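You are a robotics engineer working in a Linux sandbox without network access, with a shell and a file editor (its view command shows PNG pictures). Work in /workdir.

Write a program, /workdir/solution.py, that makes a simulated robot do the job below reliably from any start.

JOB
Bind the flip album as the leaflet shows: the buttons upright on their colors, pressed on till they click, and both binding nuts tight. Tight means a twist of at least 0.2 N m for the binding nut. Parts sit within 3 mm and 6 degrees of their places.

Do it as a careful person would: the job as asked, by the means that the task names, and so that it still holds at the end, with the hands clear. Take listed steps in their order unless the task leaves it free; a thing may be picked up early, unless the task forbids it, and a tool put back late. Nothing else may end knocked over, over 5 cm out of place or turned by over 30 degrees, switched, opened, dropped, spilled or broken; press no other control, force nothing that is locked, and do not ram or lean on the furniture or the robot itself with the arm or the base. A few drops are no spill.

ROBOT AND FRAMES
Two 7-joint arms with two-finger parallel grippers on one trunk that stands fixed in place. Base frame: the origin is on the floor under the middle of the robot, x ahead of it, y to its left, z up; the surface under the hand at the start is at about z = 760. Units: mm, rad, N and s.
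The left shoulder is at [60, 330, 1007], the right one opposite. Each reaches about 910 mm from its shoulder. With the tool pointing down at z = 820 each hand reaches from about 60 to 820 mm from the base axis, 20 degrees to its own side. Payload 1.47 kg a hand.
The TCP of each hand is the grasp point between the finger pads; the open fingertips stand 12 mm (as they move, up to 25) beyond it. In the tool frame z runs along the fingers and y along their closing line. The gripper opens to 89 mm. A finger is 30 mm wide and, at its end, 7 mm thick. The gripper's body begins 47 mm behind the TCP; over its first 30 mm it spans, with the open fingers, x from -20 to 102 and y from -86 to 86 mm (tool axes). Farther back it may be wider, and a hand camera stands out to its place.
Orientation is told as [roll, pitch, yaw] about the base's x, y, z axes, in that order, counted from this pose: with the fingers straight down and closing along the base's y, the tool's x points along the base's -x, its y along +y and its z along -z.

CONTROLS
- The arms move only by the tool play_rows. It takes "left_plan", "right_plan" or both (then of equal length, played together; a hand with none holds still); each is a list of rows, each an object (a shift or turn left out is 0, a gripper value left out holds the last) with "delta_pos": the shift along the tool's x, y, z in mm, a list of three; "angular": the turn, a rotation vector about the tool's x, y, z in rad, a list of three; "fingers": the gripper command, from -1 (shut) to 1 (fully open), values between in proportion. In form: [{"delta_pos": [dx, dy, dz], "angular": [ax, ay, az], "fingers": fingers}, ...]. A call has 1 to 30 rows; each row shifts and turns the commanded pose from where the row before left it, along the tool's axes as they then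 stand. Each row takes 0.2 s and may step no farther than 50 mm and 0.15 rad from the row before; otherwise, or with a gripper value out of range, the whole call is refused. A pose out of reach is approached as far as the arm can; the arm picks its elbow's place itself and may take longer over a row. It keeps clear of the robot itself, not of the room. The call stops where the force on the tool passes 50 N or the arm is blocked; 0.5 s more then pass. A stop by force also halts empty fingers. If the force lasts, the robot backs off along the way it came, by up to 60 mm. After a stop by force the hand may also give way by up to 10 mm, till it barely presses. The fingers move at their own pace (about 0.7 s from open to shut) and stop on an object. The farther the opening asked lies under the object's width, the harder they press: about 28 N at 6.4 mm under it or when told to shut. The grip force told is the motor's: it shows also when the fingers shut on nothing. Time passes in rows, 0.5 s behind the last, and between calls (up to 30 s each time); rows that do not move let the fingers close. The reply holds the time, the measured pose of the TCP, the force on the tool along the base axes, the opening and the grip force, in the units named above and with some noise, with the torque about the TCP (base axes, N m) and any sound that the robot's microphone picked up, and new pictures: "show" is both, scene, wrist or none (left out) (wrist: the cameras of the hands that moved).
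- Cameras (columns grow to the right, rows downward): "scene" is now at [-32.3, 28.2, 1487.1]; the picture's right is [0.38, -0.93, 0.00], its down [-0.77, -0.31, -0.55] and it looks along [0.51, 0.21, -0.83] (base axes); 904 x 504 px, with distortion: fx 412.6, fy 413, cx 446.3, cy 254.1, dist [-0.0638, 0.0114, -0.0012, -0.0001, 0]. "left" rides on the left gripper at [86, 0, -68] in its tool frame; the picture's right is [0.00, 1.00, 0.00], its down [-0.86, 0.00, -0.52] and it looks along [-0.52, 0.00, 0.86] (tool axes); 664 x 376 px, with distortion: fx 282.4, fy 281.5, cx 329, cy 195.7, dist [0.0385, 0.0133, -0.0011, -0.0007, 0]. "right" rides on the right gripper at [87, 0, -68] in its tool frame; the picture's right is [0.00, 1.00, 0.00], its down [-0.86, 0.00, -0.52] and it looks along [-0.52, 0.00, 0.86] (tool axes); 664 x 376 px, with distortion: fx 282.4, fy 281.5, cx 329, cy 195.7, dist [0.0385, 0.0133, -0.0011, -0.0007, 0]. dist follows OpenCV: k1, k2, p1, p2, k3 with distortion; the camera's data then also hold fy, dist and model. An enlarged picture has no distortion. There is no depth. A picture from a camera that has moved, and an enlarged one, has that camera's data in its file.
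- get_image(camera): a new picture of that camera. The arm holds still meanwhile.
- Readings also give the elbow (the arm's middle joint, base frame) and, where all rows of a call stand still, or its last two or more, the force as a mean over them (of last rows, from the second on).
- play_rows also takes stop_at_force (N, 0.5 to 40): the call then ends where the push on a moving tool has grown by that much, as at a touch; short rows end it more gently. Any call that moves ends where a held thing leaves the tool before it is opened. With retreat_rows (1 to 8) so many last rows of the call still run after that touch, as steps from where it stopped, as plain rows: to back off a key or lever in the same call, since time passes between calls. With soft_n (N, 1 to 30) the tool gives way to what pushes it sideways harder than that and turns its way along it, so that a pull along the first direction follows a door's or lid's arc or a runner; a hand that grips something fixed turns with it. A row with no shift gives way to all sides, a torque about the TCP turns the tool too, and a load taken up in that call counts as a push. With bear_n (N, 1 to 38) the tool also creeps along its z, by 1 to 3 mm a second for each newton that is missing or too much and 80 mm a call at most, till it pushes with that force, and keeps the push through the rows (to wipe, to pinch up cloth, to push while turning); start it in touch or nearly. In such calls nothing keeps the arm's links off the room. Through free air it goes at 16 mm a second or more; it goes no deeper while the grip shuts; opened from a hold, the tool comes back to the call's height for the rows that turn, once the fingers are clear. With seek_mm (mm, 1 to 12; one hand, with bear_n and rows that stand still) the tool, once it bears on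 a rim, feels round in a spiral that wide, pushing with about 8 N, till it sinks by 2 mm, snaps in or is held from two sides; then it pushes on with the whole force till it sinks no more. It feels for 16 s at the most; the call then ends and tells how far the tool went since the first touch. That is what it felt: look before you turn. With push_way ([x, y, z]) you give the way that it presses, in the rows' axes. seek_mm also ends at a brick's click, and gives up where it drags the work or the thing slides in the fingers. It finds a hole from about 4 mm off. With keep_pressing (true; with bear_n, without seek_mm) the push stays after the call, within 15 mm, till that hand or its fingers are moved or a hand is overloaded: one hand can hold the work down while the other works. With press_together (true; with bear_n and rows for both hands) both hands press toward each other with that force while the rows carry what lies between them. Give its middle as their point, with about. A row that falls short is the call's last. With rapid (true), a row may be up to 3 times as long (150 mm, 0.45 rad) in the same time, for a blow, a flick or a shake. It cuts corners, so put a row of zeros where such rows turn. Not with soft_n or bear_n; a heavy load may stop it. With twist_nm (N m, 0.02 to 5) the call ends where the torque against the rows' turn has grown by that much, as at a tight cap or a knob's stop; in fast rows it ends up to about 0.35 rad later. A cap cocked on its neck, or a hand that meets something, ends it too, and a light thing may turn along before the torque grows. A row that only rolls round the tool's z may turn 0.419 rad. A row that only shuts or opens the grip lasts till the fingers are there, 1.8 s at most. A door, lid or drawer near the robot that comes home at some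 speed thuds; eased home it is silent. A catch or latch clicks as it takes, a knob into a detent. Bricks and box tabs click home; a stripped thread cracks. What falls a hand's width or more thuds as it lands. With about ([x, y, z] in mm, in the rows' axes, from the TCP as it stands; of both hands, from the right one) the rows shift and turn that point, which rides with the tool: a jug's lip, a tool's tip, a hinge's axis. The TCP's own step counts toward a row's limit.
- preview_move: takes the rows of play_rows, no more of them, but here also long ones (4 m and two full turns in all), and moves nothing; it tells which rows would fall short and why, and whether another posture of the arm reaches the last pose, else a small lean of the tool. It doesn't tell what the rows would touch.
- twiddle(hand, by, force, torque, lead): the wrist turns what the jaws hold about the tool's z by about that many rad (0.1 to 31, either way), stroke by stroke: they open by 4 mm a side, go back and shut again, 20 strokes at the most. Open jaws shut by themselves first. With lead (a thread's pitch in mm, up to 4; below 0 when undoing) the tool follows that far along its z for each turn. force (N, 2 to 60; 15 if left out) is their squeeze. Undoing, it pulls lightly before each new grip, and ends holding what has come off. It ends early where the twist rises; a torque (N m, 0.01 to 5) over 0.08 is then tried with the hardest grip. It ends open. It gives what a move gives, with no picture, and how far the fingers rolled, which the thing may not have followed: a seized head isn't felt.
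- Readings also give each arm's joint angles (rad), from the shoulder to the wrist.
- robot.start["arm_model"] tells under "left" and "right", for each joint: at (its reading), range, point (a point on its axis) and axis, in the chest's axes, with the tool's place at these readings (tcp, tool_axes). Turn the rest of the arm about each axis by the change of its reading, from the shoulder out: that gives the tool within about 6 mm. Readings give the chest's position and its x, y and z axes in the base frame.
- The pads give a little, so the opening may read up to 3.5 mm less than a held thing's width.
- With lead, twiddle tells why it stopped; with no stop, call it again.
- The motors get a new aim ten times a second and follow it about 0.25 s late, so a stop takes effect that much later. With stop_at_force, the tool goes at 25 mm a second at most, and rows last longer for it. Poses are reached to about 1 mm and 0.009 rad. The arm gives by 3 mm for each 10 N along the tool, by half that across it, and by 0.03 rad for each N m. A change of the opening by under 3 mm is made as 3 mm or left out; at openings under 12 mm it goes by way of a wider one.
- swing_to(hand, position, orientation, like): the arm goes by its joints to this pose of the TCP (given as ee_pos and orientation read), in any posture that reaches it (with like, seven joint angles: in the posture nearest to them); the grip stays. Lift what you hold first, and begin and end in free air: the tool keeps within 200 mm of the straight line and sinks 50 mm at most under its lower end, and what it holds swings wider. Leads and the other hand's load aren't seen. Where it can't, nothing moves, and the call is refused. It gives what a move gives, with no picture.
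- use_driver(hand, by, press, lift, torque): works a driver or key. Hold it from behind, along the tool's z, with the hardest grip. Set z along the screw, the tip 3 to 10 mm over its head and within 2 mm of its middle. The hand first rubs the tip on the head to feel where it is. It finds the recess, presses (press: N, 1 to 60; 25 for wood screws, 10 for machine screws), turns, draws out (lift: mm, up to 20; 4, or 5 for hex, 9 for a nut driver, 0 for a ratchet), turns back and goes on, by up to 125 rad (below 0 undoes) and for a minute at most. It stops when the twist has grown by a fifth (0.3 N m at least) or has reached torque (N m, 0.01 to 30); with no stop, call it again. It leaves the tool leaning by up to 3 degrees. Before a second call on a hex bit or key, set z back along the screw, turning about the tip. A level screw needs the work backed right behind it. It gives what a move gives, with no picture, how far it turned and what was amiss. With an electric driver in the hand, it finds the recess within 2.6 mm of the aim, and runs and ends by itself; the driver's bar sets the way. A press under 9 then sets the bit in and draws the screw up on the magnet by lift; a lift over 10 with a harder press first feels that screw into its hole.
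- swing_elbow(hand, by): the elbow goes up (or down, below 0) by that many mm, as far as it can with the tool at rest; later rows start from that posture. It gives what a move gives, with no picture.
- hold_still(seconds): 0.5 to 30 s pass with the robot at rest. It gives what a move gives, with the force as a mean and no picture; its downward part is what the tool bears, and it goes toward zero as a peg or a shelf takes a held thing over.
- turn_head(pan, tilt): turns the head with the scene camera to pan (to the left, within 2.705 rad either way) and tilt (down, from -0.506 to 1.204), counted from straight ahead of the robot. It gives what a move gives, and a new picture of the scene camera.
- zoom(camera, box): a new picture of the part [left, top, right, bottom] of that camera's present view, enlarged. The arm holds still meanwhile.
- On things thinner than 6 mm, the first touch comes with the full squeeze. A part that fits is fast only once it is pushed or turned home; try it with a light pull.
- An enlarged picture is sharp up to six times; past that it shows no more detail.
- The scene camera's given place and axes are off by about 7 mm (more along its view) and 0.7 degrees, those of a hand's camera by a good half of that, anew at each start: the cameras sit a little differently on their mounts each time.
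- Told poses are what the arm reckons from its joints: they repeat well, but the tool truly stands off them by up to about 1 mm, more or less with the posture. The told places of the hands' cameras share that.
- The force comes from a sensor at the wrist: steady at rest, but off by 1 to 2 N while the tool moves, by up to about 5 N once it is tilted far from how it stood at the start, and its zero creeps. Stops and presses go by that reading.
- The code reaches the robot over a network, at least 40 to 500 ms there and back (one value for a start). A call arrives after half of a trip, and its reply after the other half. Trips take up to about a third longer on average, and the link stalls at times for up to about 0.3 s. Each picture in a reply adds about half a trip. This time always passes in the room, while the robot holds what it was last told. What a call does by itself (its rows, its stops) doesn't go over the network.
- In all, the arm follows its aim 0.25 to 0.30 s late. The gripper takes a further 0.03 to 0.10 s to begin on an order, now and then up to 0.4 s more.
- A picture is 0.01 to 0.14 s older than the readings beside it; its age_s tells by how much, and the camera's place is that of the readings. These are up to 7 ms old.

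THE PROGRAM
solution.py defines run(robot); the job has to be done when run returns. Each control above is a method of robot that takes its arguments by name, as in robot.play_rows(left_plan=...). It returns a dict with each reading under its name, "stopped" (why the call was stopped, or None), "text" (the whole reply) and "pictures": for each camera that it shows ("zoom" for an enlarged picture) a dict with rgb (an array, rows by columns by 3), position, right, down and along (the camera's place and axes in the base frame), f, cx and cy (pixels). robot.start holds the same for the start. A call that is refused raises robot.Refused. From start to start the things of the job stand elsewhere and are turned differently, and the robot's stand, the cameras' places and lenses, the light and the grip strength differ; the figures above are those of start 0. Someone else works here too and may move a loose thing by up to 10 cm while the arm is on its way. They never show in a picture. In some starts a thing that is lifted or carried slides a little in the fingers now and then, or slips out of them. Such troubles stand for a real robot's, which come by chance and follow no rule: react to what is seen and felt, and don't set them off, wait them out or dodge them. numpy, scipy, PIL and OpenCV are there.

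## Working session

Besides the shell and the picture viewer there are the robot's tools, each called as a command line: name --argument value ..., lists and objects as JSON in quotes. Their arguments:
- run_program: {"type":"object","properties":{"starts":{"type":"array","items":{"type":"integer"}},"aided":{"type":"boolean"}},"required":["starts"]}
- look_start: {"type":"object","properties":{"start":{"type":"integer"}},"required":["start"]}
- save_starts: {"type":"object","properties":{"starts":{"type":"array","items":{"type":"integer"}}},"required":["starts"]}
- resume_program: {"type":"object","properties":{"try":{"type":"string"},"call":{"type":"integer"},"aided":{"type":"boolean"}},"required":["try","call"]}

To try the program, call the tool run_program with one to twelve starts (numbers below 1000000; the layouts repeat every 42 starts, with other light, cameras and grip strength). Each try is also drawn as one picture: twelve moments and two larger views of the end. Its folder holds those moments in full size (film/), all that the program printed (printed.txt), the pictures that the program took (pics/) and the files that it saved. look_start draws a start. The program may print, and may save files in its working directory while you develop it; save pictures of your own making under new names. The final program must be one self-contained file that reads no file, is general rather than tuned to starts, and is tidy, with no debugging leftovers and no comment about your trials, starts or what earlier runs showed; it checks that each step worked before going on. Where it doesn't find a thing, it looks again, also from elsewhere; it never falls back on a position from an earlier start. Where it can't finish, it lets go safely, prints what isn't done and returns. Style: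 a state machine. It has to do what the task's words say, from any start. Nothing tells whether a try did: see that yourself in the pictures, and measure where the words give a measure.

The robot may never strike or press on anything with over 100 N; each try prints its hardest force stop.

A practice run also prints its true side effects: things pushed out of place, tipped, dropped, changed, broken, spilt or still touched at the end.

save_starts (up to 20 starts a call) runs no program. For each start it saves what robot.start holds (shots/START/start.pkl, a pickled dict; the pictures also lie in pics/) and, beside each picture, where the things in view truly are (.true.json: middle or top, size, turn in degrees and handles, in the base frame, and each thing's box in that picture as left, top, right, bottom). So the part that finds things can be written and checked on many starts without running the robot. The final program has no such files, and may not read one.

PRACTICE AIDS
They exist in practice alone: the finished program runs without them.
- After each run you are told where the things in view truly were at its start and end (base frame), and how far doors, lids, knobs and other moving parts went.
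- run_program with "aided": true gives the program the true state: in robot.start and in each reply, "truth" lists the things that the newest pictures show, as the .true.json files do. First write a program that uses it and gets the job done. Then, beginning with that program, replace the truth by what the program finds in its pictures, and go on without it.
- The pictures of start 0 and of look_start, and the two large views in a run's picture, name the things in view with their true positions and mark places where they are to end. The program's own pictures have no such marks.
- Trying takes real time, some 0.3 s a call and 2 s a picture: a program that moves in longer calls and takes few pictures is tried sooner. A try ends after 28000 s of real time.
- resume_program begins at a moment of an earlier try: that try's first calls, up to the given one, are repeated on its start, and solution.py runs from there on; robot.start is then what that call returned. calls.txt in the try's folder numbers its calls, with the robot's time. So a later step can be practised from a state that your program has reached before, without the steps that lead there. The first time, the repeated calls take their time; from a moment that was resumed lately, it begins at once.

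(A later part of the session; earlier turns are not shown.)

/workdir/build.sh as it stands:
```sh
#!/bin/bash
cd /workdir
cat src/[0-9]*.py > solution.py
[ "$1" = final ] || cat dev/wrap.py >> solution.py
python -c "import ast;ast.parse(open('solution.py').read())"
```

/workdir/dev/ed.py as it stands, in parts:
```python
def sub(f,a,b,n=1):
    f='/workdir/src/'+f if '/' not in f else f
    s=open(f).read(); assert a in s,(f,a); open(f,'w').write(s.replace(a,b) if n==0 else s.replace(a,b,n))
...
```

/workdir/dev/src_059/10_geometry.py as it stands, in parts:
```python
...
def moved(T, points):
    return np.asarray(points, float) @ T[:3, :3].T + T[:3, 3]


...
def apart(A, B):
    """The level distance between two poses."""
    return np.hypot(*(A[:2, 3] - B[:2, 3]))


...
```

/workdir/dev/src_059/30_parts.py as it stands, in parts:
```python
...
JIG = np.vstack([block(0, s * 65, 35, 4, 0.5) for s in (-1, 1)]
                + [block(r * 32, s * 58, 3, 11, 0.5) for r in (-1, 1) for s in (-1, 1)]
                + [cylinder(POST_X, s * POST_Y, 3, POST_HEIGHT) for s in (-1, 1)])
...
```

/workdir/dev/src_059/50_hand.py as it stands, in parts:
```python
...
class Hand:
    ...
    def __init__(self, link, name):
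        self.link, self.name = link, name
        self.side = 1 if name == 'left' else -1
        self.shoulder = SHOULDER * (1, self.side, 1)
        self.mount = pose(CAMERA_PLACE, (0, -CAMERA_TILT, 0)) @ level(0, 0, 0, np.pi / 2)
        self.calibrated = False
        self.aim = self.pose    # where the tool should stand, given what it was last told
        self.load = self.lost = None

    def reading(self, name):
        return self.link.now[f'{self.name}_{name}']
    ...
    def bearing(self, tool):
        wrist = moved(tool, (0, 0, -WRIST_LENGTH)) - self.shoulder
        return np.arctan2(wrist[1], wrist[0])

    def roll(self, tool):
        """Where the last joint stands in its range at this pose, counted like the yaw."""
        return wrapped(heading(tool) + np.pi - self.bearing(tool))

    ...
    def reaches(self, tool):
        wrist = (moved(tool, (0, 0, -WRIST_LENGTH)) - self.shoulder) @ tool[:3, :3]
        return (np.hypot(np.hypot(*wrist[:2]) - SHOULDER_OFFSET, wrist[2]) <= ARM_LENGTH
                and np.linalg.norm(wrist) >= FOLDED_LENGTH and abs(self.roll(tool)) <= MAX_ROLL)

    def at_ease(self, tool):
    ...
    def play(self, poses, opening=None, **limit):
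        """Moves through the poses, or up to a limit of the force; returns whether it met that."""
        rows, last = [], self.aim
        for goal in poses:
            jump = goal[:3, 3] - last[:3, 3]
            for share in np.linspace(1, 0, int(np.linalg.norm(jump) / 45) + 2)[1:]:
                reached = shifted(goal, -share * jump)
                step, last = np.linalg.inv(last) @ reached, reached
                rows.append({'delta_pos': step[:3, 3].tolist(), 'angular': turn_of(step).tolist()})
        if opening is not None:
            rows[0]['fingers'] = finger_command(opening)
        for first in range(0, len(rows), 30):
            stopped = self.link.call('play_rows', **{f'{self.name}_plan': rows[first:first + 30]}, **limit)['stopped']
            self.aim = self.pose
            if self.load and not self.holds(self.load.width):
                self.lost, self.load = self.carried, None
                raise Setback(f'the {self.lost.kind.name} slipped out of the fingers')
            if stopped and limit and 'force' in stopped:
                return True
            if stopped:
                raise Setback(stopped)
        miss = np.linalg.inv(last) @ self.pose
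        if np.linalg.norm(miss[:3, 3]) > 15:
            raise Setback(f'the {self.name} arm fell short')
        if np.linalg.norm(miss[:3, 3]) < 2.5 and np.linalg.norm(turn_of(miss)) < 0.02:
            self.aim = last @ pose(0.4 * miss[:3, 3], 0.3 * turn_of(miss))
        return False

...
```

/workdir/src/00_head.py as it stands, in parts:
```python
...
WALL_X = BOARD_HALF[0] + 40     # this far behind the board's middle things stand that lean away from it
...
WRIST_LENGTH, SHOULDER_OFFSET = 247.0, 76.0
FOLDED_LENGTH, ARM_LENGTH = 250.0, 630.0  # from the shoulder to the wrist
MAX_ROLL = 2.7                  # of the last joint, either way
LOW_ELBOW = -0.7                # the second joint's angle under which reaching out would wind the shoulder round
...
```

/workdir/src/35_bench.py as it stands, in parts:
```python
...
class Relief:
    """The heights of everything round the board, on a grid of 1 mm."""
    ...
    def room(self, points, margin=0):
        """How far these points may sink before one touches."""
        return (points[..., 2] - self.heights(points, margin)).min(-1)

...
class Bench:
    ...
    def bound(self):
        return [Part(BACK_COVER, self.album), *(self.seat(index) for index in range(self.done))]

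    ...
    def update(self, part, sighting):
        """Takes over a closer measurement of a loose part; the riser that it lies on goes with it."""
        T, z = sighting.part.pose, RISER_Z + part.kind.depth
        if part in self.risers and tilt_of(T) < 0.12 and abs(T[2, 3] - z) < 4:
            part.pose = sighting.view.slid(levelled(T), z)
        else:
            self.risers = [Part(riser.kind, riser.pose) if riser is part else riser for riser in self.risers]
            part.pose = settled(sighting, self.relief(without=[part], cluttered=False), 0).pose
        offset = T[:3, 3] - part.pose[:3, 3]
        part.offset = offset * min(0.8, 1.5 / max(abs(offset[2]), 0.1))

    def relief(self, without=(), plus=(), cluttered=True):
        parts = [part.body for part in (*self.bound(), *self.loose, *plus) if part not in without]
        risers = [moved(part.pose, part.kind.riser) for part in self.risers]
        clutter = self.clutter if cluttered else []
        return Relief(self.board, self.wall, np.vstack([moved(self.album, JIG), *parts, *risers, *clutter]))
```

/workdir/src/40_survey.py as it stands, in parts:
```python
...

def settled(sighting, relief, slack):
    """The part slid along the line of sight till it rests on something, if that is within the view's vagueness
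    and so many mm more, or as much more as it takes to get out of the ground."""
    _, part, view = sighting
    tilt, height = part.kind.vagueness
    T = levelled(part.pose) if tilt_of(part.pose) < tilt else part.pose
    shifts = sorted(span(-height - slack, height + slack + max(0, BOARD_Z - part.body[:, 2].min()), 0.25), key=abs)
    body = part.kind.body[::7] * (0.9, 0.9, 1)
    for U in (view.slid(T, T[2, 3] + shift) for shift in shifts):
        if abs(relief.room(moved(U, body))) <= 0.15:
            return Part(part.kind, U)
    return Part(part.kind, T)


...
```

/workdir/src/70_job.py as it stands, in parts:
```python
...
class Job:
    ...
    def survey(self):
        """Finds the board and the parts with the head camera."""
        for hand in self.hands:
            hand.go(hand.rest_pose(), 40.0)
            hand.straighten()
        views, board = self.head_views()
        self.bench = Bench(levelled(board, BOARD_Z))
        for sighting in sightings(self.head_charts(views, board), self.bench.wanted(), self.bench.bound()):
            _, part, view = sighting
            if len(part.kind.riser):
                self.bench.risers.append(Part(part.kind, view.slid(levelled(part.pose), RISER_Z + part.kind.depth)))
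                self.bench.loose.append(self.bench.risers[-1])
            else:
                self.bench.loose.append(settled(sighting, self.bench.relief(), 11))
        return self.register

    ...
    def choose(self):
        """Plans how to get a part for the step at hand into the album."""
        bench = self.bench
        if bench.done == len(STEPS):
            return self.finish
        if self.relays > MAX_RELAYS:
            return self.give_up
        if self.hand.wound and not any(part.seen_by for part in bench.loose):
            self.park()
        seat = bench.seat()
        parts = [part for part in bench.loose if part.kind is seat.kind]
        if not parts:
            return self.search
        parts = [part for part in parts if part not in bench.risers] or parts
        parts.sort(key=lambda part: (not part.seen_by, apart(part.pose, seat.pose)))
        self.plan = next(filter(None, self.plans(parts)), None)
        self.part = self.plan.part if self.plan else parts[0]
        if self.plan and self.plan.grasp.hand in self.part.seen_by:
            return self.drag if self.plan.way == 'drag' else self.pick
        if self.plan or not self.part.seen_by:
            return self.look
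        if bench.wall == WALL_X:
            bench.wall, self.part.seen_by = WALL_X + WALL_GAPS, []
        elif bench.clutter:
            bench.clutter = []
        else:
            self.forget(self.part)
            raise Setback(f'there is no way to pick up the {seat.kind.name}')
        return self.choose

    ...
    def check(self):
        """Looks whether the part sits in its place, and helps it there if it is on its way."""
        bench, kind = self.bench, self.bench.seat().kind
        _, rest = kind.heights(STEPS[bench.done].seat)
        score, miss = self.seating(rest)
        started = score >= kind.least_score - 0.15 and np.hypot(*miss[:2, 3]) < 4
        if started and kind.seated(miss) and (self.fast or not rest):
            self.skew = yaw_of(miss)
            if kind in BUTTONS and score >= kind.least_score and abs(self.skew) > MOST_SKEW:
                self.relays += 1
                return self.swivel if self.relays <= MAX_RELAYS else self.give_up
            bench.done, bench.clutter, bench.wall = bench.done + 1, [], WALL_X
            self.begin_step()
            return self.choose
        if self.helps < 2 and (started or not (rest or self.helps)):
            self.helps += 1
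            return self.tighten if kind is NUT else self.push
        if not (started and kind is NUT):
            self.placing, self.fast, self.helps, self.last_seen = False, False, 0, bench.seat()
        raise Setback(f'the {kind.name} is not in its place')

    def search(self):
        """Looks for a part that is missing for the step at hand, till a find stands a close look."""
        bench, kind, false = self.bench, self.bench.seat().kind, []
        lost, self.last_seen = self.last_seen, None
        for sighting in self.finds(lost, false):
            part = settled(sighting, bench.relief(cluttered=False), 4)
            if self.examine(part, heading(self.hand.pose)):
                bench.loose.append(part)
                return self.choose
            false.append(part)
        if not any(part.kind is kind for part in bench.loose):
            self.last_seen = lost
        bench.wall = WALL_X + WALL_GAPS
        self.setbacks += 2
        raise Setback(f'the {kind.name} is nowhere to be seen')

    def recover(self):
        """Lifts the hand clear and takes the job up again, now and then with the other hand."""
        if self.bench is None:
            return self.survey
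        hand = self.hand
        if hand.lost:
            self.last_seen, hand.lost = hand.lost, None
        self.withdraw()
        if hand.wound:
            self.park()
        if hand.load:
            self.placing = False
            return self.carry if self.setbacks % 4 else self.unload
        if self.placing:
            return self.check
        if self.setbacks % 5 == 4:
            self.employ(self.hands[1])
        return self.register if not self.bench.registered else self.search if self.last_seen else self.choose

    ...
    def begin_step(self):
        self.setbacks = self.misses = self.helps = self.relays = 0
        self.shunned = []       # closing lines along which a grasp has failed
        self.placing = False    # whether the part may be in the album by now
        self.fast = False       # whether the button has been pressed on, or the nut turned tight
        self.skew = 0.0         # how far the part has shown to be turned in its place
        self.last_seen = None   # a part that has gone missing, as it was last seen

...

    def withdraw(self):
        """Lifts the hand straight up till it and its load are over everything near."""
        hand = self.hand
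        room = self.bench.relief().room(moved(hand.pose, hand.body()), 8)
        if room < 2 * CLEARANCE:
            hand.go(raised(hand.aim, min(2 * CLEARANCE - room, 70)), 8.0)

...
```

View /workdir/pics/m.png

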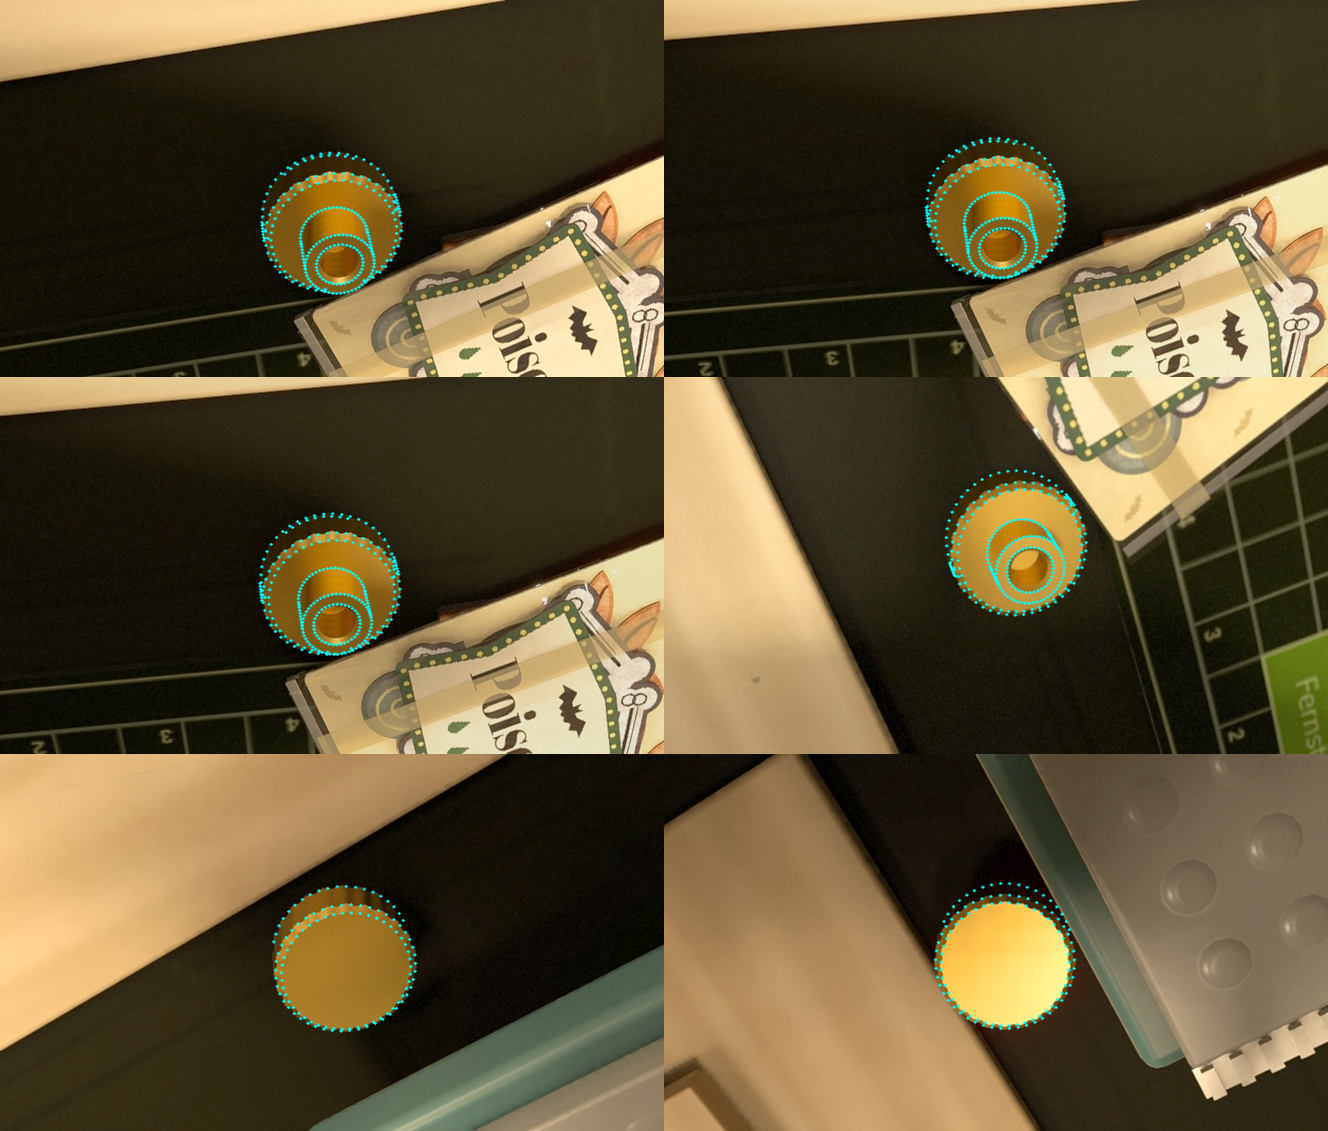

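```bash
cd /workdir && PYTHONPATH=dev python - <<'E'
from ed import *
sub('35_bench.py','''    def relief(self, without=(), plus=(), cluttered=True):
        parts = [part.body for part in (*self.bound(), *self.loose, *plus) if part not in without]
        risers = [moved(part.pose, part.kind.riser) for part in self.risers]
        clutter = self.clutter if cluttered else []
        return Relief(self.board, self.wall, np.vstack([moved(self.album, JIG), *parts, *risers, *clutter]))
''','''    def things(self, without=(), plus=()):
        """Points on the jig, the parts and their risers."""
        parts = [part.body for part in (*self.bound(), *self.loose, *plus) if part not in without]
        return np.vstack([moved(self.album, JIG), *parts, *(moved(part.pose, part.kind.riser) for part in self.risers)])

    def ground(self, without=()):
        """What a loose part is known to be able to rest on."""
        return Relief(self.board, np.inf, self.things(without))

    def relief(self, without=(), plus=()):
        """What the hands keep clear of."""
        return Relief(self.board, self.wall, np.vstack([self.things(without, plus), *self.clutter]))
''')
sub('35_bench.py','''self.relief(without=[part], cluttered=False)''','''self.ground(without=[part])''')
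sub('70_job.py','''bench.relief(cluttered=False)''','''bench.ground()''')
sub('70_job.py','''settled(sighting, self.bench.relief(), 11)''','''settled(sighting, self.bench.ground(), 11)''')
sub('40_survey.py','''def settled(sighting, relief, slack):''','''def settled(sighting, ground, slack):''')
sub('40_survey.py','''        if abs(relief.room(moved(U, body))) <= 0.15:''','''        if abs(ground.room(moved(U, body))) <= 0.15:''')

sub('00_head.py','''MAX_ROLL = 2.7 ''','''TRUNK_X = 165.0                 # the wrist stays ahead of this
MAX_ROLL = 2.7 ''')
sub('50_hand.py','''        wrist = (moved(tool, (0, 0, -WRIST_LENGTH)) - self.shoulder) @ tool[:3, :3]
        return (np.hypot(np.hypot(*wrist[:2]) - SHOULDER_OFFSET, wrist[2]) <= ARM_LENGTH
                and np.linalg.norm(wrist) >= FOLDED_LENGTH and abs(self.roll(tool)) <= MAX_ROLL)
''','''        wrist = moved(tool, (0, 0, -WRIST_LENGTH))
        arm = (wrist - self.shoulder) @ tool[:3, :3]
        return (np.hypot(np.hypot(*arm[:2]) - SHOULDER_OFFSET, arm[2]) <= ARM_LENGTH and np.linalg.norm(arm) >= FOLDED_LENGTH
                and wrist[0] >= TRUNK_X and abs(self.roll(tool)) <= MAX_ROLL
                and not any(apart(tool, T) < 80 and np.sum(tool[:3, :3] * T[:3, :3]) > 2.8 for T in self.unreached))
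''')
sub('50_hand.py','''        self.load = self.lost = None
''','''        self.load = self.lost = None
        self.unreached = []     # poses that the arm has fallen short of; those near them are taken to be out of reach
''')
sub('50_hand.py','''        if np.linalg.norm(miss[:3, 3]) > 15:
''','''        if np.linalg.norm(miss[:3, 3]) > 15:
            self.unreached += [] if self.wound else [last]
''')
sub('70_job.py','''        elif bench.clutter:
            bench.clutter = []
''','''        elif bench.clutter or any(hand.unreached for hand in self.hands):
            self.forget_obstacles()
''')
sub('70_job.py','''            bench.done, bench.clutter, bench.wall = bench.done + 1, [], WALL_X
            self.begin_step()
''','''            bench.done, bench.wall = bench.done + 1, WALL_X
            self.forget_obstacles()
            self.begin_step()
''')
sub('70_job.py','''            return self.carry if self.setbacks % 4 else self.unload
''','''            return self.carry if self.setbacks % 4 and hand.reaches(self.plan.goal @ self.plan.grasp.tool) else self.unload
''')
sub('70_job.py','''    def withdraw(self):''','''    def forget_obstacles(self):
        self.bench.clutter = []
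        for hand in self.hands:
            hand.unreached = []

    def withdraw(self):''')
E
./build.sh; cat dev/exp_resume.py | head -60; cat dev/res.sh
```

```text
# ---- experiment: take up a job in the middle, with the part lost over the album
_init, _reg = Bench.__init__, Job.register
def init_(self, board):
    _init(self, board); self.done = RESUME_DONE
def register_(self):
    Sheet.least_score = 0.45
    try: nxt = _reg(self)
    finally: del Sheet.least_score
    b = self.bench
    if not any(p.kind is b.seat().kind for p in b.loose): self.last_seen = Part(b.seat().kind, shifted(b.seat().pose, RESUME_LOST))
    return nxt
_check = Job.check
def check_(self):
    nxt = _check(self)
    return self.finish if self.bench.done > RESUME_DONE + RESUME_MORE else nxt
Bench.__init__, Job.register, Job.check = init_, register_, check_
RESUME_MORE = 0
_link = Link.__init__
def link_(self, robot):
    _link(self, robot) if 'pictures' in robot.start else (robot.start.update(pictures={}), _link(self, robot))
    for c in ('scene', 'left', 'right'): self.lenses[c] = robot.get_image(camera=c)['pictures'][c]
Link.__init__ = link_
#!/bin/bash
cd /workdir; ./build.sh; cat dev/exp_resume.py >> solution.py; echo "RESUME_DONE, RESUME_LOST = $1, ($2, $3, 30)" >> solution.py
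```

```bash
cd /workdir; ls; ls src; wc -l src/*; cp -r src dev/src_061; ./build.sh; wc -l solution.py; python -c "import ast;ast.parse(open('solution.py').read())"
```

```text
build.sh
dev
pics
runs
shots
solution.py
src
start0
00_head.py
10_geometry.py
15_outline.py
20_view.py
30_parts.py
35_bench.py
40_survey.py
50_hand.py
60_plan.py
70_job.py
    76 src/00_head.py
    66 src/10_geometry.py
    93 src/15_outline.py
   182 src/20_view.py
   247 src/30_parts.py
   119 src/35_bench.py
   304 src/40_survey.py
   338 src/50_hand.py
   174 src/60_plan.py
   561 src/70_job.py
  2160 total
2277 solution.py
```

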